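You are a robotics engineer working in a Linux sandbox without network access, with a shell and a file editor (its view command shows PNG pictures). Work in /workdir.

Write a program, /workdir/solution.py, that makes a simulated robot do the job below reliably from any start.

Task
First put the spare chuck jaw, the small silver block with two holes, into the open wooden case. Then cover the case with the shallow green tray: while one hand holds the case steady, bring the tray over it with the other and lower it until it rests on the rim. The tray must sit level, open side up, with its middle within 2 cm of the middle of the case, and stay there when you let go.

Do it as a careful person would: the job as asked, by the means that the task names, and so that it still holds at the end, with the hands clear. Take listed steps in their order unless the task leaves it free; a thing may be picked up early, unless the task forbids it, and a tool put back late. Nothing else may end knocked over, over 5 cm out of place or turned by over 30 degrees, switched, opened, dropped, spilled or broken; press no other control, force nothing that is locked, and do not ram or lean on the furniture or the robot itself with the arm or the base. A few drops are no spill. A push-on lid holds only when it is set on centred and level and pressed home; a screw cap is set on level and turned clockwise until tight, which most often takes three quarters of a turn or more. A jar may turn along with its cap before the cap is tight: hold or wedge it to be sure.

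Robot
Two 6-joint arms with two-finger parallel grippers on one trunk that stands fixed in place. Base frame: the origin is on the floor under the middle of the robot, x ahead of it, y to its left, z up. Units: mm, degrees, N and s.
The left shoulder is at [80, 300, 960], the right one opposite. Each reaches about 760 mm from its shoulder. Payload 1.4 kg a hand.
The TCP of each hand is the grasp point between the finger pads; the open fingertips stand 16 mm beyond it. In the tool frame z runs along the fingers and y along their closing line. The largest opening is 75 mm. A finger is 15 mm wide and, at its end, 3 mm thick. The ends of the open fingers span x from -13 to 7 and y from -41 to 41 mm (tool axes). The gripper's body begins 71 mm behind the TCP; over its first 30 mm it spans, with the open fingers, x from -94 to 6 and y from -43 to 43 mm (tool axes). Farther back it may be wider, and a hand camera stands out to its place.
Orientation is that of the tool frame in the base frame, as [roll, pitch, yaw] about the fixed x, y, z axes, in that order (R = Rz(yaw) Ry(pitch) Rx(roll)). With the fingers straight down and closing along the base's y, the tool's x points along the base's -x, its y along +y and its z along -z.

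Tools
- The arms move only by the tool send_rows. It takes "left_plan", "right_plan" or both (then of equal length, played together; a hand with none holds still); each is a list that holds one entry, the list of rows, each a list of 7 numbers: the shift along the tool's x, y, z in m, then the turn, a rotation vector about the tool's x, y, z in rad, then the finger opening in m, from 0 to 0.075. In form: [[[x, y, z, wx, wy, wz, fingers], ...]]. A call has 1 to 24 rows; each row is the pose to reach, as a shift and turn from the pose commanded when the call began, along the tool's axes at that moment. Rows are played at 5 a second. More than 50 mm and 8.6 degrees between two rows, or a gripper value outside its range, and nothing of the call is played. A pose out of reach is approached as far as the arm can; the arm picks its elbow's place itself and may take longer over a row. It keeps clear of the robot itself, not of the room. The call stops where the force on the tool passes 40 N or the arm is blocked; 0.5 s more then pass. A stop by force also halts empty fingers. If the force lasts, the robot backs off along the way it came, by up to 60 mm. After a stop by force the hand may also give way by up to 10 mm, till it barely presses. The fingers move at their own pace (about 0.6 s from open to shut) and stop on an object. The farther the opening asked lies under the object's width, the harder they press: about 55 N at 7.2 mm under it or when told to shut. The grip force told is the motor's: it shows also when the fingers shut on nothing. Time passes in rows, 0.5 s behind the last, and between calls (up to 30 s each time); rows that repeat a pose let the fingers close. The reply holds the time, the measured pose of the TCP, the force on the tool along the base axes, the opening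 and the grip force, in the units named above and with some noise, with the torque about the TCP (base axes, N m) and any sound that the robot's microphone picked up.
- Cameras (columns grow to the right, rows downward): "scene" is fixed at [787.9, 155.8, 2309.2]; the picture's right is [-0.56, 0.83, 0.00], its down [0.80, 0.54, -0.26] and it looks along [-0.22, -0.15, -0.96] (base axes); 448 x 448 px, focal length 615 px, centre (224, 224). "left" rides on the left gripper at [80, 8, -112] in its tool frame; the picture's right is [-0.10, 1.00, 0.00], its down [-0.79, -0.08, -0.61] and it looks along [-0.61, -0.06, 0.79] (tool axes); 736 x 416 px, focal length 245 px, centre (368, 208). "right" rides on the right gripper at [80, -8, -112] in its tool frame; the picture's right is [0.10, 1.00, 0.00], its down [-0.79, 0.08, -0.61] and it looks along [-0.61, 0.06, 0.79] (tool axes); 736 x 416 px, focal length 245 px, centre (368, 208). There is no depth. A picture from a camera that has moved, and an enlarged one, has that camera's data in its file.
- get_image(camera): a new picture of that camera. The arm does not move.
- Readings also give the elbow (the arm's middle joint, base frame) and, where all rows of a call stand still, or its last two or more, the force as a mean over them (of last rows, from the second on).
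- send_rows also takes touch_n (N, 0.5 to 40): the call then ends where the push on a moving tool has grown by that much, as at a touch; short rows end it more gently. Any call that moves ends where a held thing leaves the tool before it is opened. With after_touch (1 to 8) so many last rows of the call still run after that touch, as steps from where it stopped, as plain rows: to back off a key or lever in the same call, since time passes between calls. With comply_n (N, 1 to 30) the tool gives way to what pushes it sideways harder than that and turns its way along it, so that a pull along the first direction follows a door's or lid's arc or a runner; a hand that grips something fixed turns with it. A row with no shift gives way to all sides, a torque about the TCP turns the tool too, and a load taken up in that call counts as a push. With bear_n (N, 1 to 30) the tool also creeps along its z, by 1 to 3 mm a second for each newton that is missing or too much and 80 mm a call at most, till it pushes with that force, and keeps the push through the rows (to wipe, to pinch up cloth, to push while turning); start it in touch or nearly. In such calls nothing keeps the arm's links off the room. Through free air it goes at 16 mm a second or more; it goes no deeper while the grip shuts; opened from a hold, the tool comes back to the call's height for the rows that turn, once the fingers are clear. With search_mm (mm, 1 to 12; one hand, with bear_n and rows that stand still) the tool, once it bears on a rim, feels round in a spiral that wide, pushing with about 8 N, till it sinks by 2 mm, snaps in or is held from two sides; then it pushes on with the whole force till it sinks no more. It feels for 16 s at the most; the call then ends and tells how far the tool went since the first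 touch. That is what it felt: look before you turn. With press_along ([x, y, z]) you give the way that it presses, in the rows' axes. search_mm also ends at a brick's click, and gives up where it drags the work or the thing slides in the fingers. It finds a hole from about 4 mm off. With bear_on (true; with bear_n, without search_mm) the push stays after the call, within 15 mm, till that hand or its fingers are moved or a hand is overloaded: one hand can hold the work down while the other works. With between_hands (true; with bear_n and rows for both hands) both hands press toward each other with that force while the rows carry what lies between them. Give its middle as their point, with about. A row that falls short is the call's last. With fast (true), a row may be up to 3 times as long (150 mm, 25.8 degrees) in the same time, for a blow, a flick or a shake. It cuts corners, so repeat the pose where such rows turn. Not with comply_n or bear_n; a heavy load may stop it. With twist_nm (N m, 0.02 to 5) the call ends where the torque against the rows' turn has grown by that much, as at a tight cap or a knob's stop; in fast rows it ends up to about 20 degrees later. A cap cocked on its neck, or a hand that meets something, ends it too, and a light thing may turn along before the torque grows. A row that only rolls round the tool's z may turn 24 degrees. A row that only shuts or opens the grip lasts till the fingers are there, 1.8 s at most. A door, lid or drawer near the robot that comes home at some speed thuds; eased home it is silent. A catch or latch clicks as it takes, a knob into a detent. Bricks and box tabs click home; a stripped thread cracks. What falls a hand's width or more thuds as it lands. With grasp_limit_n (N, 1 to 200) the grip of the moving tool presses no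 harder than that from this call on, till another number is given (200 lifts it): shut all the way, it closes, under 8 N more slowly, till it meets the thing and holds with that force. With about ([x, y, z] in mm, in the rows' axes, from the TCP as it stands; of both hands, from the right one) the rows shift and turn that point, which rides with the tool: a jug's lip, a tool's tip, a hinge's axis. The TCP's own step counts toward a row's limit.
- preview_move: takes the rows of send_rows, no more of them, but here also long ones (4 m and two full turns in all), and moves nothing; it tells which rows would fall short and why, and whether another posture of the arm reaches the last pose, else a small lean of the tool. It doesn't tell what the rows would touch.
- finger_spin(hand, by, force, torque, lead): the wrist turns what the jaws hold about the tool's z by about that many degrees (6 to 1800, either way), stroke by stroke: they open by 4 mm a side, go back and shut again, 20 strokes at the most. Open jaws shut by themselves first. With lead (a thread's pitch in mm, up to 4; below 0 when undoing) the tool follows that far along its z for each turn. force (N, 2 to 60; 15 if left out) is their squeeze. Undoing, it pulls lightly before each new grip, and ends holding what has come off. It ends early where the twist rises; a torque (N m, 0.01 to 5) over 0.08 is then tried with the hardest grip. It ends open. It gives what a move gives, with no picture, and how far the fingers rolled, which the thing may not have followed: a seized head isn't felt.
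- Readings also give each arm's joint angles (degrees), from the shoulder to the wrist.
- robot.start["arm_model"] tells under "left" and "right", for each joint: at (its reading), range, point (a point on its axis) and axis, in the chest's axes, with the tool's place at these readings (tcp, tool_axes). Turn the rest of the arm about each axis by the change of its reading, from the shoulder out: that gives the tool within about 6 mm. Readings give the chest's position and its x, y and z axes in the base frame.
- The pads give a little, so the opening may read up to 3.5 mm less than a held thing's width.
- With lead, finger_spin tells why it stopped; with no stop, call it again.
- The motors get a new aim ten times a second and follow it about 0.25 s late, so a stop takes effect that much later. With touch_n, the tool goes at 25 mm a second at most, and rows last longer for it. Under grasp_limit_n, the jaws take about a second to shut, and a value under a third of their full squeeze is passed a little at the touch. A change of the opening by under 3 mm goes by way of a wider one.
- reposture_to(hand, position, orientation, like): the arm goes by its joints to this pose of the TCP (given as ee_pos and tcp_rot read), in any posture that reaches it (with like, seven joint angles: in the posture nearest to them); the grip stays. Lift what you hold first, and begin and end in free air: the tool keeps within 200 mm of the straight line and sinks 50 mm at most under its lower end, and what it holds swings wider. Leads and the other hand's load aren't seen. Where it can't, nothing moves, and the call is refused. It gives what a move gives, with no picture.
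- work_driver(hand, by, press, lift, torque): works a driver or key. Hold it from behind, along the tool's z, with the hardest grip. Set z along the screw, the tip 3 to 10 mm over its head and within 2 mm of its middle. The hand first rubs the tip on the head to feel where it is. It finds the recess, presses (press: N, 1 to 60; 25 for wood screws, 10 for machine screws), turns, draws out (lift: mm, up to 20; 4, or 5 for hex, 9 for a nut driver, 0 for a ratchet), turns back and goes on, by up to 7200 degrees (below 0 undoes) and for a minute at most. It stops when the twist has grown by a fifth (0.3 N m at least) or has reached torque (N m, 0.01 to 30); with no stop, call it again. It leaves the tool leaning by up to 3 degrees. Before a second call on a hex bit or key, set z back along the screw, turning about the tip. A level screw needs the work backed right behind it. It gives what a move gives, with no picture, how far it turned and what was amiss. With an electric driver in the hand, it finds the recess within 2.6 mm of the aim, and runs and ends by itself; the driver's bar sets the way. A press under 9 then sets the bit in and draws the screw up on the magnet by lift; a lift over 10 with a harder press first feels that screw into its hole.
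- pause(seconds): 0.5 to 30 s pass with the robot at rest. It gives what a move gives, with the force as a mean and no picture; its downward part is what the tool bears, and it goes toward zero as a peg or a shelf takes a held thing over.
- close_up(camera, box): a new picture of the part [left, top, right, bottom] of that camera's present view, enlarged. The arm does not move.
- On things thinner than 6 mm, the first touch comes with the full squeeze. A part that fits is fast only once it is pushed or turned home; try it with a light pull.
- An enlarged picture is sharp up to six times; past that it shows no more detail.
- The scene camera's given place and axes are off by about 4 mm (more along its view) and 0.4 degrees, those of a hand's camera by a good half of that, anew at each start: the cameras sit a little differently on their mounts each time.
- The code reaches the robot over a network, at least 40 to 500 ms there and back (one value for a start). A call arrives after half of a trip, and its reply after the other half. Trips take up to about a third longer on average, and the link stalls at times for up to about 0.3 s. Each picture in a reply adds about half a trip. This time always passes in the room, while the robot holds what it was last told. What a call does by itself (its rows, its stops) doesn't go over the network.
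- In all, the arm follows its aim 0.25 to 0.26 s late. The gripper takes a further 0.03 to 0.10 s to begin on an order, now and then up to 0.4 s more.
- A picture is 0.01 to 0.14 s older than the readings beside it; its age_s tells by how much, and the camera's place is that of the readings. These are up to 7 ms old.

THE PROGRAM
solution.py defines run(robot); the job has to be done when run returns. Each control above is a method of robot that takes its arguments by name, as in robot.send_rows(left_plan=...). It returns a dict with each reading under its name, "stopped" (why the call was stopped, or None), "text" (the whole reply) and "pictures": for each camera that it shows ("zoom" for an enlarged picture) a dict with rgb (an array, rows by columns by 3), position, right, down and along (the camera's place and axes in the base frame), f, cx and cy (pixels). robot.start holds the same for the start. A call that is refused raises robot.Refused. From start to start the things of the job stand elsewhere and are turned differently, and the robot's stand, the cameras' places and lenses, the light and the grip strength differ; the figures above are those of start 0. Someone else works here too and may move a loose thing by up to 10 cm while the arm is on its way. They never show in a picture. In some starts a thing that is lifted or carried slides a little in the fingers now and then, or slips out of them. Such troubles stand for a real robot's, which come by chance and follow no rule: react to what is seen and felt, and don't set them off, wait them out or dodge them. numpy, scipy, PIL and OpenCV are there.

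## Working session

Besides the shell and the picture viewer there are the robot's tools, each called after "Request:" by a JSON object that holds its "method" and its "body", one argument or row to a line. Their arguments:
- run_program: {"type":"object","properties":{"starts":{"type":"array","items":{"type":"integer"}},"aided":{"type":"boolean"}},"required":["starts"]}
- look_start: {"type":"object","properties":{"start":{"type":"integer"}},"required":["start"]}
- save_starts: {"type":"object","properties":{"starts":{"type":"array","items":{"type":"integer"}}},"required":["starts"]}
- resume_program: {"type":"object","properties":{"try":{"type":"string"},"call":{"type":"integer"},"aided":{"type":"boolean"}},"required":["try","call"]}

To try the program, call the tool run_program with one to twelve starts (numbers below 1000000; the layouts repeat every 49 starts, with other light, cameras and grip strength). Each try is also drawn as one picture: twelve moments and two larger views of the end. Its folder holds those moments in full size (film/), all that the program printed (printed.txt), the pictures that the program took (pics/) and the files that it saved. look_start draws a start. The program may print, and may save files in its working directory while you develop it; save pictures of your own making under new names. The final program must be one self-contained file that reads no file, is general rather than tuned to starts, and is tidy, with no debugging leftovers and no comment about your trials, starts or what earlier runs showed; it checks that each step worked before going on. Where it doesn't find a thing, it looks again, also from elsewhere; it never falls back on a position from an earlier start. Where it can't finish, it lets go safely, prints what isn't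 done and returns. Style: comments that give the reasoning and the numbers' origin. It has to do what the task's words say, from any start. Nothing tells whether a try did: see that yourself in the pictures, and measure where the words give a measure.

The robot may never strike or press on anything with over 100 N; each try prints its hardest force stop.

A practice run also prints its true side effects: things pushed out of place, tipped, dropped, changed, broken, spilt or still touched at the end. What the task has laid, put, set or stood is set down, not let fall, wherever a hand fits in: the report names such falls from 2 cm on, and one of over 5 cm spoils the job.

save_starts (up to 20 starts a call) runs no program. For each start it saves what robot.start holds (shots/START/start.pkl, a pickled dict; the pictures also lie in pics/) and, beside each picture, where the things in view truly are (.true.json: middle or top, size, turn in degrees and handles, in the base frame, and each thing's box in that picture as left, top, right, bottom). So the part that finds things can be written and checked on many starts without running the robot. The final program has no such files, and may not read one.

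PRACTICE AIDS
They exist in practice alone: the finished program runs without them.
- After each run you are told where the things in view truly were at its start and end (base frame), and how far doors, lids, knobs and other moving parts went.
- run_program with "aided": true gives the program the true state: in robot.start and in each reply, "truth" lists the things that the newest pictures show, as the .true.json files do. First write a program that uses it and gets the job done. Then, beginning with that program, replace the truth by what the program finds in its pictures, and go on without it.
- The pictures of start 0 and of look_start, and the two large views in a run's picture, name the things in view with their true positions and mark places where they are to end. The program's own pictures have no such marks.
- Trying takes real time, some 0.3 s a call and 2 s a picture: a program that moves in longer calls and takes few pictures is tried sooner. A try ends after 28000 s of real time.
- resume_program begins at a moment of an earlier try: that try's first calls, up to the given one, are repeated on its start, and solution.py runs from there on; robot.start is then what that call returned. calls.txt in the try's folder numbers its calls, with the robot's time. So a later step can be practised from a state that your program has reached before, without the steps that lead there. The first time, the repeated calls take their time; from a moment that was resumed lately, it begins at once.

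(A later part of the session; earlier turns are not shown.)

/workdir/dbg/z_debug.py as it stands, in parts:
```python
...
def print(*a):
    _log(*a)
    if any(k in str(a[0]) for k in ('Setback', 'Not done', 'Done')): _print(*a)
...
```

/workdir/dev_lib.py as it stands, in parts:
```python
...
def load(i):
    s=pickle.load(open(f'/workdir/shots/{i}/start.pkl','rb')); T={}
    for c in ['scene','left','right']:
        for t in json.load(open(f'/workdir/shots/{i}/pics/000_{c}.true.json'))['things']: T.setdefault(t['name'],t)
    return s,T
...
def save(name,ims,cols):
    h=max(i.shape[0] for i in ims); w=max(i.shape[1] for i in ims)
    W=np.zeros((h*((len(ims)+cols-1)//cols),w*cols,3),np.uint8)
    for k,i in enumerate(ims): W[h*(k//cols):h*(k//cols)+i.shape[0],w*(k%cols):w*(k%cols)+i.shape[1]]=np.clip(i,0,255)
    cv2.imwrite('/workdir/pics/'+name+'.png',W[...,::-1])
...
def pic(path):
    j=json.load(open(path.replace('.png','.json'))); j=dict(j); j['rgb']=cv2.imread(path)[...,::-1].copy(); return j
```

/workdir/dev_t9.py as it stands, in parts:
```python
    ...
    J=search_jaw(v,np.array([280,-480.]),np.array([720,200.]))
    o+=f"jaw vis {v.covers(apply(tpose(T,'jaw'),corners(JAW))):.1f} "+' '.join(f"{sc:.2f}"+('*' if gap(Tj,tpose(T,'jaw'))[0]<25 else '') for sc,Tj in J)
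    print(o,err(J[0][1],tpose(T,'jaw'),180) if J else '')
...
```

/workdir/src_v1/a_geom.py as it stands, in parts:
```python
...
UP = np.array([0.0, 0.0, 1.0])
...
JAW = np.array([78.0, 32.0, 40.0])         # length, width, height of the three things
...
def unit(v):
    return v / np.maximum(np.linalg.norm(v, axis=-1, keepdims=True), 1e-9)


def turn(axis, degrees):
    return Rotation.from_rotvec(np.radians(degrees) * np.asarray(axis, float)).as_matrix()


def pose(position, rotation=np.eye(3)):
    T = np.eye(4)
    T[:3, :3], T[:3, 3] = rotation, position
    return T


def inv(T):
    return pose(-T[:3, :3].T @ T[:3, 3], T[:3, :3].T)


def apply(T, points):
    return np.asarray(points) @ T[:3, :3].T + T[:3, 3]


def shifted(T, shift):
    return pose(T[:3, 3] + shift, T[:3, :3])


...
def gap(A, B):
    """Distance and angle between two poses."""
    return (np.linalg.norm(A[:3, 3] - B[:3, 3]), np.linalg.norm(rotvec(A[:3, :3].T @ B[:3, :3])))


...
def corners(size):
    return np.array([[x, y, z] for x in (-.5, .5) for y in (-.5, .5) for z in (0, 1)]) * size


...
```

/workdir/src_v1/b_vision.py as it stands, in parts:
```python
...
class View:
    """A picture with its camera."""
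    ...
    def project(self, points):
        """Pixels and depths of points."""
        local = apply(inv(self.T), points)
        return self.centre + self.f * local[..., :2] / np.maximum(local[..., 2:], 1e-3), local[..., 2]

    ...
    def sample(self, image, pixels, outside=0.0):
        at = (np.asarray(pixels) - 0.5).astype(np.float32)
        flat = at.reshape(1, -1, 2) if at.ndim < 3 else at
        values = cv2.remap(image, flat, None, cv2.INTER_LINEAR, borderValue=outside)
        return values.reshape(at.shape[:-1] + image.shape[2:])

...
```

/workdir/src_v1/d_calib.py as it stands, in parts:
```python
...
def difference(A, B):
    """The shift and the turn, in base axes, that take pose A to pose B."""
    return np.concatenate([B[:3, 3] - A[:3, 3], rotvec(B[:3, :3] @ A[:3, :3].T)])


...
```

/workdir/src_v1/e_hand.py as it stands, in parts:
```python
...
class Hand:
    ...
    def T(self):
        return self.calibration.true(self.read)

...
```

View /workdir/pics/s.png

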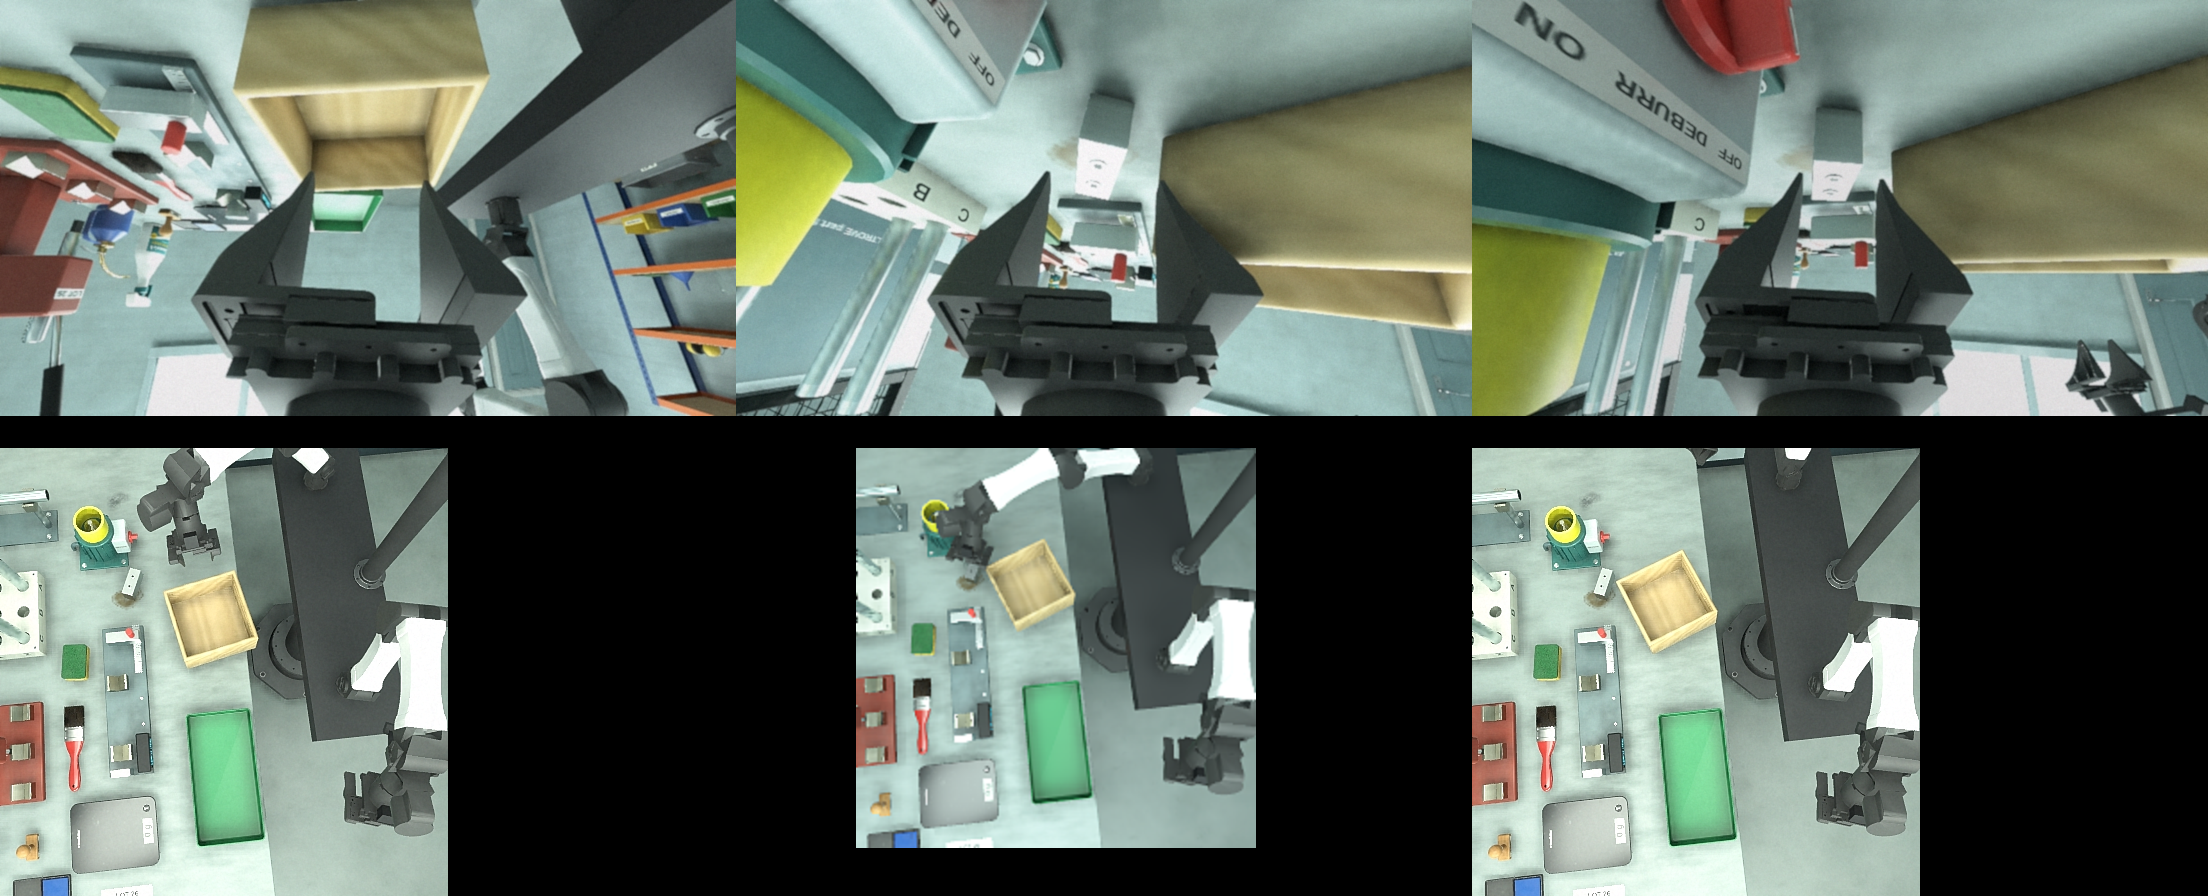

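```bash
cd /workdir && for d in runs/01[0-2]_start*; do echo -n "$d: "; grep -h "survey" $d/log.txt 2>/dev/null | sed "s/.*'case': (\[\([^]]*\)\], \([-0-9]*\)).*/\1 \2/; s/\.0//g; s/, 800//" | uniq | tr '\n' '|'; echo; done; grep -n "Setback\|jaw plan\|survey" runs/012_start34/log.txt | head -12 | cut -c1-200
```

```text
runs/010_start2:   survey {'case': (array([543., -47..]), 84), 'tray': (array([554., 318., 800.]), 90), 'jaw': (array([ 568., -325.,  800.]), 5)} [0.91]|  survey {'case': (array([543., -47..]), 84), 'tray': (array([553., 318., 800.]), 90), 'jaw': (array([ 548., -374.,  800.]), 5)} [0.9]|  survey {'case': (array([543., -47..]), 84), 'tray': (array([554., 318., 800.]), 90)} [0.9]|
runs/010_start3:   survey {'case': (array([ 379., -140.,  800.]), -1), 'tray': (array([395., 249..]), 90), 'jaw': (array([ 529., -256.,  800.]), 120)} [0.89]|  survey {'case': (array([ 379., -140.,  800.]), -1), 'tray': (array([395., 249..]), 90)} [0.89]|
runs/010_start4:   survey {'case': (array([479., 124..]), 82), 'tray': (array([540., 484., 800.]), 90), 'jaw': (array([406., -83., 800.]), 55)} [0.93]|  survey {'case': (array([479., 124..]), 82), 'tray': (array([540., 484., 800.]), 90)} [0.93]|
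runs/010_start5:   survey {'case': (array([ 422., -105.,  800.]), 4), 'tray': (array([461., 248..]), 90), 'jaw': (array([ 530., -284.,  800.]), 140)} [0.91]|  survey {'case': (array([ 477., -117.,  800.]), 5), 'tray': (array([461., 248..]), 90)} [0.91]|
runs/010_start6:   survey {'case': (array([451., 113..]), 0), 'tray': (array([365., 517., 800.]), 90), 'jaw': (array([509., -58., 800.]), 170)} [0.9, 0.11]|  survey {'case': (array([451., 113..]), 0), 'tray': (array([365., 517., 800.]), 90)} [0.9, 0.11]|
runs/010_start8:   survey {'case': (array([452.,  16..]), 72), 'tray': (array([370., 394., 800.]), 90), 'jaw': (array([ 513., -283.,  800.]), 25)} [0.85]|  survey {'case': (array([452.,  16..]), 72), 'tray': (array([370., 394., 800.]), 90), 'jaw': (array([ 504., -213.,  800.]), 30)} [0.89]|  survey {'case': (array([452.,  16..]), 72), 'tray': (array([370., 394., 800.]), 90)} [0.89]|
runs/011_start10: 464, -11 80|457, 88 80|455, 88 80|
runs/011_start11: 511, -144 3|501, -86 6|502, -85 6|
runs/011_start12: 448, 130 80|450, 130 79|
runs/011_start13: 515, -34 6|514, -34 6|
runs/011_start14: 446, -37 71|447, -37 72|
runs/011_start9: 377, 93 13|398, 182 13|397, 184 13|
runs/012_start21: 497, -41 -5|497, -40 -4|
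runs/012_start23: 402, 78 12|438, 24 22|
runs/012_start28: 418, 189 -3|419, 189 -3|
runs/012_start29: 466, 118 13|466, 118 11|
runs/012_start30: 450, 136 72|448, 136 72|
runs/012_start31: 552, -99 21|553, -99 21|553, -100 21|554, -100 21|554, -101 22|554, -102 22|555, -102 22|556, -103 23|556, -104 23|
runs/012_start34: 484, 103 81|488, 110 84|
runs/012_start36: 538, 150 0|
runs/012_start37: 488, -29 -3|488, -32 -4|
runs/012_start44: 501, -99 0|500, -99 0|
runs/012_start47: 546, 146 0|545, 146 0|
runs/012_start58: 373, 113 13|373, 114 13|373, 115 13|
8:  survey {'case': ([484.0, 103.0, 800.0], 81), 'tray': ([422.0, 478.0, 800.0], 90), 'jaw': ([624.0, -70.0, 800.0], 85)}
9:jaw plan 0.36968294953966496 right 75.0 (array([12. ,  1.8, 33.6]), np.float64(18.000000000000007)) None
25:Setback: the right hand met something on its way in.
34:  survey {'case': ([488.0, 110.0, 800.0], 84), 'tray': ([422.0, 478.0, 800.0], 90), 'jaw': ([623.0, -70.0, 800.0], 85)}
35:jaw plan 0.43685714285714294 right 75.0 (array([ 0. ,  1.2, 33.9]), np.float64(18.000000000000007)) [[  0.9   0.5   0.  463.3]
42:Setback: the jaw has been moved.
46:  survey {'case': ([488.0, 110.0, 800.0], 84), 'tray': ([422.0, 478.0, 800.0], 90), 'jaw': ([675.0, -37.0, 800.0], 85)}
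47:jaw plan 0.0 None None None None
48:Setback: there is no room for a hand at the jaw.
50:  survey {'case': ([488.0, 110.0, 800.0], 84), 'tray': ([422.0, 478.0, 800.0], 90), 'jaw': ([675.0, -37.0, 800.0], 85)}
51:jaw plan 0.0 None None None None
52:Setback: there is no room for a hand at the jaw.
```

```bash
cd /workdir && head -30 runs/012_start34/log.txt | cut -c1-170 | tail -22; echo; grep -n -B4 -A3 "slipped" runs/012_start30/log.txt runs/012_start58/log.txt runs/012_start31/log.txt -h | cut -c1-200
```

```text
jaw plan 0.36968294953966496 right 75.0 (array([12. ,  1.8, 33.6]), np.float64(18.000000000000007)) None
  t16.3 r n19  at [493.3 -27.5 981. ] err [-1.3  5.5 -4.1  0.4  0.4  1. ] F [ 2.5 -0.7  0.8] w 75.0  
  travel right lack -36 [[18, 12], [19, 18], 28] cpu 0.1
  sight right case True share 0.79 seen 604 d 14.7 a 6.3 match 0.92 cal [ 6.  -9.   8.9 -5.  -2.5 -0.2]
  confirm case covers 1.00 overlap 0.93 seen 928 shift 0.0
  t18.5 r n6  at [607.6 -76.2 878.9] err [ -0.2 -10.5  -4.8  -0.9   0.1  -1. ] F [-6.5 -1.2  0.8] w 75.0  
  travel right lack -5 [[5, 14], [6, 18], 25] cpu 0.1
hand sees jaw [(0.28, array([639., -55.]), 80)] [623.8 -70.2] 85.0
  t19.9 r n3  at [622.7 -76.4 870.8] err [-1.5  6.4  3.2  0.3  0.2  0.3] F [-6.  -2.6  0.7] w 75.0  
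  t20.9 r n2  at [621.6 -70.8 872. ] err [-0.4  0.9  2.1  0.   0.3  0.2] F [-8.4 -2.7 -1. ] w 75.0  
  t22.2 r n4 T at [626.9 -63.6 864.8] err [-1.1 -0.6 -2.  -0.1 -0.1 -0. ] F [-8.4 -2.8 -0.4] w 75.0  
  t23.6 r n4 T at [627.6 -58.1 853.7] err [ 2.1  0.1  0.7  0.1 -0.6 -0.2] F [-10.   -3.6   0.1] w 75.0  
  t25.0 r n4 T at [634.7 -52.9 851.8] err [-0.9  1.3 -6.3 -0.3  0.2 -0.4] F [-8.2 -4.7  2. ] w 75.0  
  t26.4 r n4 T at [640.8 -48.3 852. ] err [ -4.6   0.5 -11.6  -1.    0.9   0.3] F [-4.6 -4.4  4.7] w 74.9  
  t28.1 r n5 T at [644.5 -44.9 851.8] err [ -6.7  -0.5 -14.9  -1.6   1.7   0.3] F [ 5.8 -2.3  7.6] w 74.9  
  t29.1 r n2  at [638.  -49.8 844.6] err [ 0.5 -4.5 20.2  0.7 -1.2  0.1] F [7.6 0.7 2.9] w 74.8  
Setback: the right hand met something on its way in.
  t30.6 r n4 T at [632.8 -53.1 843. ] err [ 0.1 -2.8 10.5  0.5  0.5 -0.1] F [ 1.6 -1.1  0.7] w 74.8  
  t32.1 r n4 T at [619.7 -58.1 843. ] err [12.1  0.8 12.6  2.  -3.1 -0.2] F [-10.4  -3.6  -1.3] w 75.0  
  t33.9 r n6 T at [628.3 -62.7 859.8] err [ 0.   1.3  1.9  0.6 -0.4  0.3] F [ 7.8  3.3 -0.7] w 75.0  
  t35.2 r n3 T at [625.1 -65.1 866.4] err [0.1 0.  0.5 0.3 0.1 0. ] F [-1.5  0.3 -1.5] w 75.0  
  t36.2 r n2  at [623.5 -68.5 875.8] err [-2.3 -1.5 -1.8 -0.5  0.5 -0.2] F [ 8.8  3.3 -0.9] w 75.0  

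24-  t29.9 r n1  at [626.3 -34.  831.3] err [-0.3 -1.3 -0.7 -0.1 -0.3  0.2] F [4.8 0.4 2.6] w 31.8  
25-  t31.2 r n3  at [616.9 -38.6 842.6] err [ 9.4  4.6 20.7  1.5 -2.6  0.1] F [-15.1  -7.4  -3.1] w 31.8  
26-  t33.5 r n9  at [592.2 -51.5 940. ] err [-20.5  -8.3  29.3  -0.7   2.3   0. ] F [-5.5 -2.4  0.5] w 0.0 stopped in row 8 (right hand): the held thing left the tool; the commanded pose is now the me
27-  travel right lack -1 [[1, 2], [23, 18], 28] cpu 0.1
28:Setback: what the right hand carried has slipped out.
29-  t34.8 r n1  at [592.3 -51.2 939. ] err [-0.1 -0.3  1.   0.1 -0.  -0. ] F [ 1.  -0.1  2. ] w 13.9  
30-  t38.9 r n16  at [ 297.5 -384.2 1039.5] err [-2.6 -1.3  0.5  0.3 -0.4 -0.7] F [ 4.9 -0.4  2.7] w 13.9  
31-  travel right lack -17 [[0, 16], [16, 17], 28] cpu 0.1
--
24-  t30.6 r n1  at [506.3 -79.  840.5] err [-5.9 -3.6 -6.6 -0.7  1.2  0.1] F [-0.5 -1.6  2.1] w 31.8  
25-  t31.9 r n3  at [494.2 -85.3 844. ] err [12.1  6.2 28.5  2.  -3.6  0. ] F [-0.2 -0.5 -5.1] w 31.8  
26-  t35.3 r n9  at [498.5 -84.6 988.9] err [ -4.4  -0.7 -10.4  -1.    1.7   0.1] F [-0.7  0.1  0.4] w 0.0 stopped in row 9 (right hand): the held thing left the tool; the commanded pose is now the me
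27-  travel right lack 1 [[2, 3], [23, 18], 12] cpu 0.1
28:Setback: what the right hand carried has slipped out.
29-  t36.3 r n1  at [498.5 -84.8 988.9] err [-0.   0.2 -0.   0.  -0.  -0. ] F [-1.3 -0.2 -1.2] w 14.0  
30-  t40.7 r n17  at [ 298.1 -384.5 1042. ] err [-3.2 -1.  -2.   0.   0.2 -0.5] F [ 4.1 -1.3  4.4] w 14.0  
31-  travel right lack -54 [[0, 0], [17, 17], 28] cpu 0.1
--
111-  truth tray centre [351.0, 486.0, 823.0] yaw -90.0 tilt 0 | est [347.7 495.5 845.2] yaw 90.0 tilt 1.5
112-in hand 1.0 204.0 [ -3.6   1.6 -10.2   1.3   6.5   0.6] 7.633270701674046
113-  t143.0 l n9  at [ 263.8  496.3 1001.5] err [ 0.4 -0.8 -1.2 -0.5  0.1  0.1] F [-0.9 -0.6 -3.7] w 0.0  
114-  travel left lack -3 [[33, 12], [36, 17], 28] cpu 0.1
115:Setback: what the left hand carried has slipped out.
116-  t144.1 l n1  at [ 264.2  496.1 1001.4] err [-0.4  0.2  0.1  0.  -0.1  0.1] F [-0.1 -0.9 -1.5] w 14.0  
117-  t145.1 r n1  at [328.1   3.2 893.3] err [ 0.1 -0.1  0.  -0.1 -0.  -0.1] F [-1.3 -0.8  0.7] w 23.8  
118-  t146.6 r n4 T at [322.2   5.4 899.5] err [-3.2 -3.8  1.5  0.2 -0.1 -0.5] F [ 3.1  3.8 -1.4] w 23.8  
--
24-  t28.9 r n1  at [ 446.9 -272.7  826.4] err [-0.3 -0.8 -0.1  0.  -0.  -0.1] F [-4.3 -0.9  0.9] w 31.7  
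25-  t30.1 r n3  at [ 438.  -274.3  843.2] err [ 8.9  1.5 15.2  0.2 -2.7  0.1] F [ 3.   0.  -5.4] w 31.7  
26-  t32.5 r n8  at [ 443.5 -273.9  964.8] err [-5.5 -0.4 -0.4 -0.1  2.5 -0. ] F [ 0.6 -0.6  0.5] w 0.0 stopped in row 8 (right hand): the held thing left the tool; the commanded pose is now the measu
27-  travel right lack -3 [[17, 12], [20, 18], 28] cpu 0.1
28:Setback: what the right hand carried has slipped out.
29-  t33.5 r n1  at [ 443.9 -274.   964.8] err [-0.4  0.1  0.  -0.   0.1 -0. ] F [ 0.5 -0.1  0.6] w 13.9  
30-  t35.6 r n7  at [ 296.6 -385.8 1040. ] err [-1.7  0.3 -0.   0.3  0.2 -0.6] F [2.4 0.7 2.3] w 13.9  
31-  travel right lack -61 [[6, 16], [7, 17], 28] cpu 0.0
--
230-  travel left lack -5 [[9, 16], [34, 17], 28] cpu 3.3
231-Setback: the left hand found no free way.
232-  t267.9 l n4  at [440.2 233.6 879. ] err [-4.6  0.3 -7.2  0.4  1.2 -0.1] F [ 9.4 -2.8  0.3] w 0.0  
233-  travel left lack -5 [[8, 7], [9, 17], 4] cpu 0.1
234:Setback: what the left hand carried has slipped out.
235-  t268.8 l n1  at [442.2 233.8 881.9] err [-1.9 -0.2 -2.9 -0.1  0.9 -0.1] F [ 5.2 -0.8 -0.2] w 13.9  
236-  t269.8 r n1  at [ 527.9 -211.   898. ] err [-1.2 -0.  -1.  -0.   0.3 -0. ] F [ 0.2 -0.2  1.2] w 24.0  
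237-  t271.3 r n4 T at [ 521.4 -212.9  900.6] err [-2.8 -1.9  4.   0.   0.   0.2] F [ 5.3  0.6 -0.2] w 24.0  
--
462-  truth tray centre [510.0, 261.0, 832.0] yaw -94.0 tilt 4 | est [504.9 256.7 832.9] yaw 86.0 tilt 3.8
463-in hand 1.0 300.0 [-2.6  0.1 -0.4  0.4  0.4 -0.4] 4.216921783569922
464-  t537.3 l n10  at [354.8 249.4 939.5] err [-31.9   6.1  24.2   0.5   2.7  -0.2] F [-1.7  1.5 -0.6] w 0.0 stopped in row 9 (left hand): the held thing left the tool; the commanded pose is now the 
465-  travel left lack 19 [[9, 16], [33, 17], 28] cpu 4.0
466:Setback: what the left hand carried has slipped out.
467-  t538.3 l n1  at [354.8 249.4 939.5] err [0. 0. 0. 0. 0. 0.] F [-3.4  0.8 -0.3] w 13.9  
468-  t539.3 r n1  at [ 529.9 -214.3  896. ] err [ 0.   0.1 -0.  -0.  -0.   0. ] F [-0.1  0.4  0.1] w 24.0  
469-  t540.7 r n4 T at [ 523.6 -216.4  900.8] err [-2.6 -1.7  2.4 -0.1  0.2  0.2] F [ 4.9  1.7 -1.6] w 24.0  
```

```bash
cd /workdir && printf 'def run(robot):\n    robot.pause(seconds=3)\n' > solution.py
```

```text
(no output)
```

Request:
{"method": "resume_program", "body": {
  "try": "runs/012_start23",
  "call": 11
}}

```text
start 23: the program ran to its end; ended at 23 s after 1 calls; force stops 0; side effects: small case was pushed out of place; small case is still touched; picture: runs/013_start23/film.png
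truly, at the start (base frame, mm): soft chuck jaw middle [610.0, -56.0, 820.0], turned -112.0 degrees; small wooden case middle [401.0, 82.0, 849.0], turned -78.0 degrees; finished parts tray middle [407.0, 494.0, 822.0], turned -90.0 degrees; deburrer switch middle [598.0, -190.0, 842.0], turned to -40.0 degrees (shut -40.0, open 40.0); gauge slide middle [638.0, 105.0, 845.0], slid to 0.0 (shut 0.0, open 56.0); deburring cone middle [690.0, -190.0, 918.0], turned to 0.0 degrees (shut 0.0, open 360.0); parts scale tare button middle [614.0, 555.0, 819.0], slid to -0.0 (shut 0.0, open 2.0); chip brush middle [795.0, 380.0, 808.0], turned -92.0 degrees; sponge middle [780.0, 153.0, 816.0]; parts scale middle [700.0, 610.0, 809.0], turned -90.0 degrees
truly, at the end (base frame, mm): soft chuck jaw middle [610.0, -56.0, 820.0], turned -112.0 degrees; small wooden case middle [439.0, 14.0, 849.0], turned -73.0 degrees; finished parts tray middle [407.0, 494.0, 822.0], turned -90.0 degrees; deburrer switch middle [598.0, -190.0, 842.0], turned to -40.0 degrees (shut -40.0, open 40.0); deburring cone middle [690.0, -190.0, 918.0], turned to 0.0 degrees (shut 0.0, open 360.0); gauge slide middle [638.0, 105.0, 845.0], slid to 0.0 (shut 0.0, open 56.0); sponge middle [780.0, 153.0, 816.0]; steel tube middle [905.0, -70.0, 949.0], turned -180.0 degrees; faced tube middle [905.0, 80.0, 949.0], turned -100.0 degrees; steel tube middle [930.0, -270.0, 950.0], turned 90.0 degrees; steel tube middle [980.0, -70.0, 949.0], turned -180.0 degrees; faced tube middle [980.0, 80.0, 949.0], turned -100.0 degrees
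truly, parts that move: deburrer switch turns from -40 (shut) to 40 (open) degrees: -40 at the start, -40 to -40 on the way, -40 at the end; gauge slide slides from 0 (shut) to 56 (open) mm: 0 at the start, 0 to 0 on the way, 0 at the end; deburring cone turns from 0 (shut) to 360 (open) degrees: 0 at the start, 0 to 0 on the way, 0 at the end; parts scale tare button slides from 0 (shut) to 2 (open) mm: -0 at the start, -0 to -0 on the way, -0 at the end
```

```bash
cd /workdir && cat >> dev_lib.py <<'E'
def views(run):
    """(path, View, data) for each picture that the program took, in order."""
    ps=[p for p in sorted(glob.glob(run+'/pics/*.png')) if not p.split('/')[-1].startswith('000_')]
    out=[]
    for k,p in enumerate(ps):
        try: d=pickle.load(open(f'{run}/v{k+1:02d}.pkl','rb'))
        except FileNotFoundError: break
        v=View(pic(p)); v.T=d['T']; v.white=d['white']; v.hidden=np.unpackbits(d['hidden'])[:v.hidden.size].reshape(v.hidden.shape)
        out.append((p,v,d))
    return out
def wire(v,T,size,im,c=(255,0,0)):
    px=v.project(apply(T,corners(size)))[0]
    for i in range(8):
        for b in (1,2,4):
            if not i&b: cv2.line(im,tuple(px[i].round().astype(int)),tuple(px[i|b].round().astype(int)),c,1)
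E
cat > dev_t15.py <<'E'
from dev_lib import *
ims=[]; data=[]
for run in sorted(glob.glob('runs/01[12]_start*')):
    for p,v,d in views(run):
        if d['own'] and 'jaw' in d['at'] and gap(d['hands'][d['own']][0],d['at']['jaw'])[0]<110:
            im=v.rgb.copy(); wire(v,d['at']['jaw'],JAW,im)
            c=im[40:260,250:490].copy(); cv2.putText(c,run[-2:]+' '+p[-13:-4],(3,14),0,0.45,(255,255,0),1); ims.append(c)
save('s',ims,7)
E
python3 dev_t15.py
```

```text
(no output)
```

View /workdir/pics/s.png

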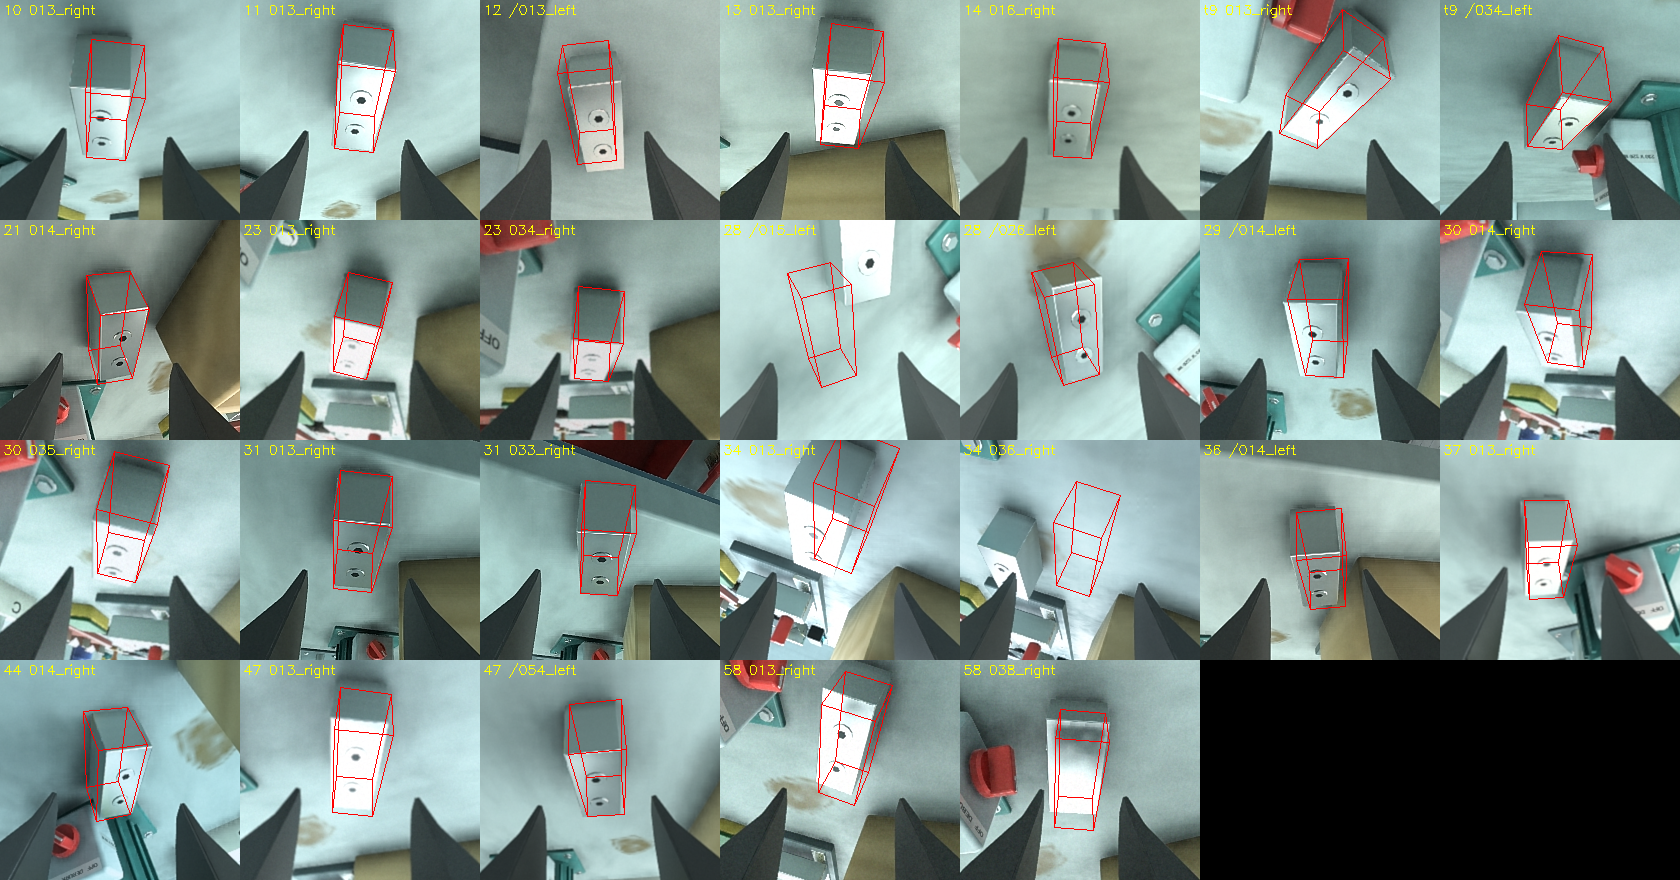

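```bash
cd /workdir && cat > dev_t16.py <<'E'
from dev_lib import *
import time
def jaw_edges(T,size,eye):
    eye=apply(inv(T),eye); ends=corners(size-[.6,.6,.3]); pieces=[]
    for i,bit in itertools.product(range(8),(1,2,4)):
        if i&bit: continue
        out=np.sign(ends[i]-size[2]/2*UP)*(ends[i]==ends[i|bit])
        if (out*unit(eye-ends[i])).max()>0.05:
            count=int(np.linalg.norm(ends[i|bit]-ends[i])/30)
            pieces.append(np.linspace(ends[i],ends[i|bit],8*count+2)[1:-1].reshape(count,8,3))
    return np.concatenate(pieces)
def slopes(view,blur):
    light=cv2.GaussianBlur(np.log(view.rgb.mean(-1)+20),(0,0),blur)
    free=1-cv2.dilate(view.hidden,np.ones((5,5)))
    return np.stack(np.gradient(light)[::-1],-1).astype(np.float32)*free[...,None]*blur
def edge_score(view,S,pieces,T,shifts):
    pts=apply(T,pieces); px=view.project(pts)[0]
    along=unit(px[:,-1]-px[:,0]); across=along[:,::-1]*[1,-1]
    g=view.sample(S,view.project(pts.reshape(1,-1,3)+shifts[:,None])[0]).reshape(len(shifts),len(pieces),8,2).mean(2)
    r=np.maximum(abs((g*across).sum(-1))-abs((g*along).sum(-1)),0)
    return (r/(r+C)).mean(1)
def place_jaw(view,T,size):
    ray=unit(T[:3,3]+size[2]/2*UP-view.T[:3,3]); side=unit(np.cross(ray,UP)); axes=np.array([side,np.cross(ray,side),ray])
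    best=(0,T)
    for blur,wide,step,deep,turns in ((1.8,26,2,24,8),(1.0,3,1,9,3)):
        S=slopes(view,blur); T=best[1]; best=(0,T)
        lat=np.arange(-wide,wide+1,step)
        shifts=np.array(list(itertools.product(lat,lat,np.arange(-deep,deep+1,3*step))))@axes
        for yaw in np.linspace(-turns,turns,5):
            T2=T@pose([0,0,0],turn(UP,yaw)); sc=edge_score(view,S,jaw_edges(T2,size,view.T[:3,3]),T2,shifts)
            if sc.max()>best[0]: best=(sc.max(),shifted(T2,shifts[sc.argmax()]))
    return best
C=0.02
ims=[]
for run in sorted(glob.glob('runs/01[12]_start*')):
    for p,v,d in views(run):
        if d['own'] and 'jaw' in d['at'] and gap(d['hands'][d['own']][0],d['at']['jaw'])[0]<110:
            size=JAW[[0,2,1]] if '58/pics/038' in p else JAW
            t0=time.time(); sc,T=place_jaw(v,d['at']['jaw'],size)
            print(run[-2:],p[-13:-4],f'{sc:.2f}',difference(d['at']['jaw'],T)[[0,1,2,5]],f'{time.time()-t0:.1f}s')
            im=v.rgb.copy(); wire(v,T,size,im)
            c=im[40:260,250:490].copy(); cv2.putText(c,run[-2:]+f' {sc:.2f}',(3,14),0,0.45,(255,255,0),1); ims.append(c)
save('s',ims,7)
E
python3 dev_t16.py
```

```text
10 013_right 0.62 [ 2.6 -6.5  0.2  4. ] 0.4s
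11 013_right 0.69 [-0.5 -0.5 -0.7 -1.5] 0.3s
12 /013_left 0.75 [ 7.  -1.8  6.4  1.5] 0.2s
13 013_right 0.80 [ 3.3 -5.7 -0.4  2.5] 0.3s
14 016_right 0.60 [-4.1 -4.7 -3.7 -1.5] 0.2s
t9 013_right 0.66 [-2.2 -2.6 -1.3 -1.5] 0.3s
t9 /034_left 0.63 [-0.8 -5.   1.8 -1.5] 0.3s
21 014_right 0.68 [ 0.9  1.6 -2.7  1.5] 0.3s
23 013_right 0.73 [ 1.4 -1.9  3.4 -1.5] 0.3s
23 034_right 0.74 [ 2.  -0.2  0.9 -1.5] 0.3s
28 /015_left 0.24 [37.4 26.5  5.7 -7. ] 0.3s
28 /026_left 0.59 [ 6.2  2.2  4.3 -1.5] 0.4s
29 /014_left 0.59 [ 2.1 -3.   2.1 -1. ] 0.3s
30 014_right 0.63 [-1.1 -8.8  9.9 -1.5] 0.4s
30 035_right 0.68 [ 1.1 -0.2  5.8  0. ] 0.4s
31 013_right 0.63 [ 1.7  0.2 -2.7  1.5] 0.3s
31 033_right 0.63 [ 2.9 -1.1 -1.9  1.5] 0.4s
34 013_right 0.62 [ 9.4 -3.5 13.4 -1.5] 0.3s
34 036_right 0.45 [-23.9  -6.9  36.8   4. ] 0.3s
36 /014_left 0.66 [-7.8 -6.9  2.5  0. ] 0.2s
37 013_right 0.78 [-2.7 -1.4 -3.3  0. ] 0.3s
44 014_right 0.76 [ 5.8  2.9 -3.3 -1.5] 0.3s
47 013_right 0.65 [ 0.5 -4.1 -3.4  1.5] 0.2s
47 /054_left 0.67 [-2.5 -2.9  1.8  0. ] 0.2s
58 013_right 0.65 [ 1.5 -6.4 -4.7 -1. ] 0.4s
58 038_right 0.73 [ 0.7 -6.  -4.   1.5] 0.3s
```

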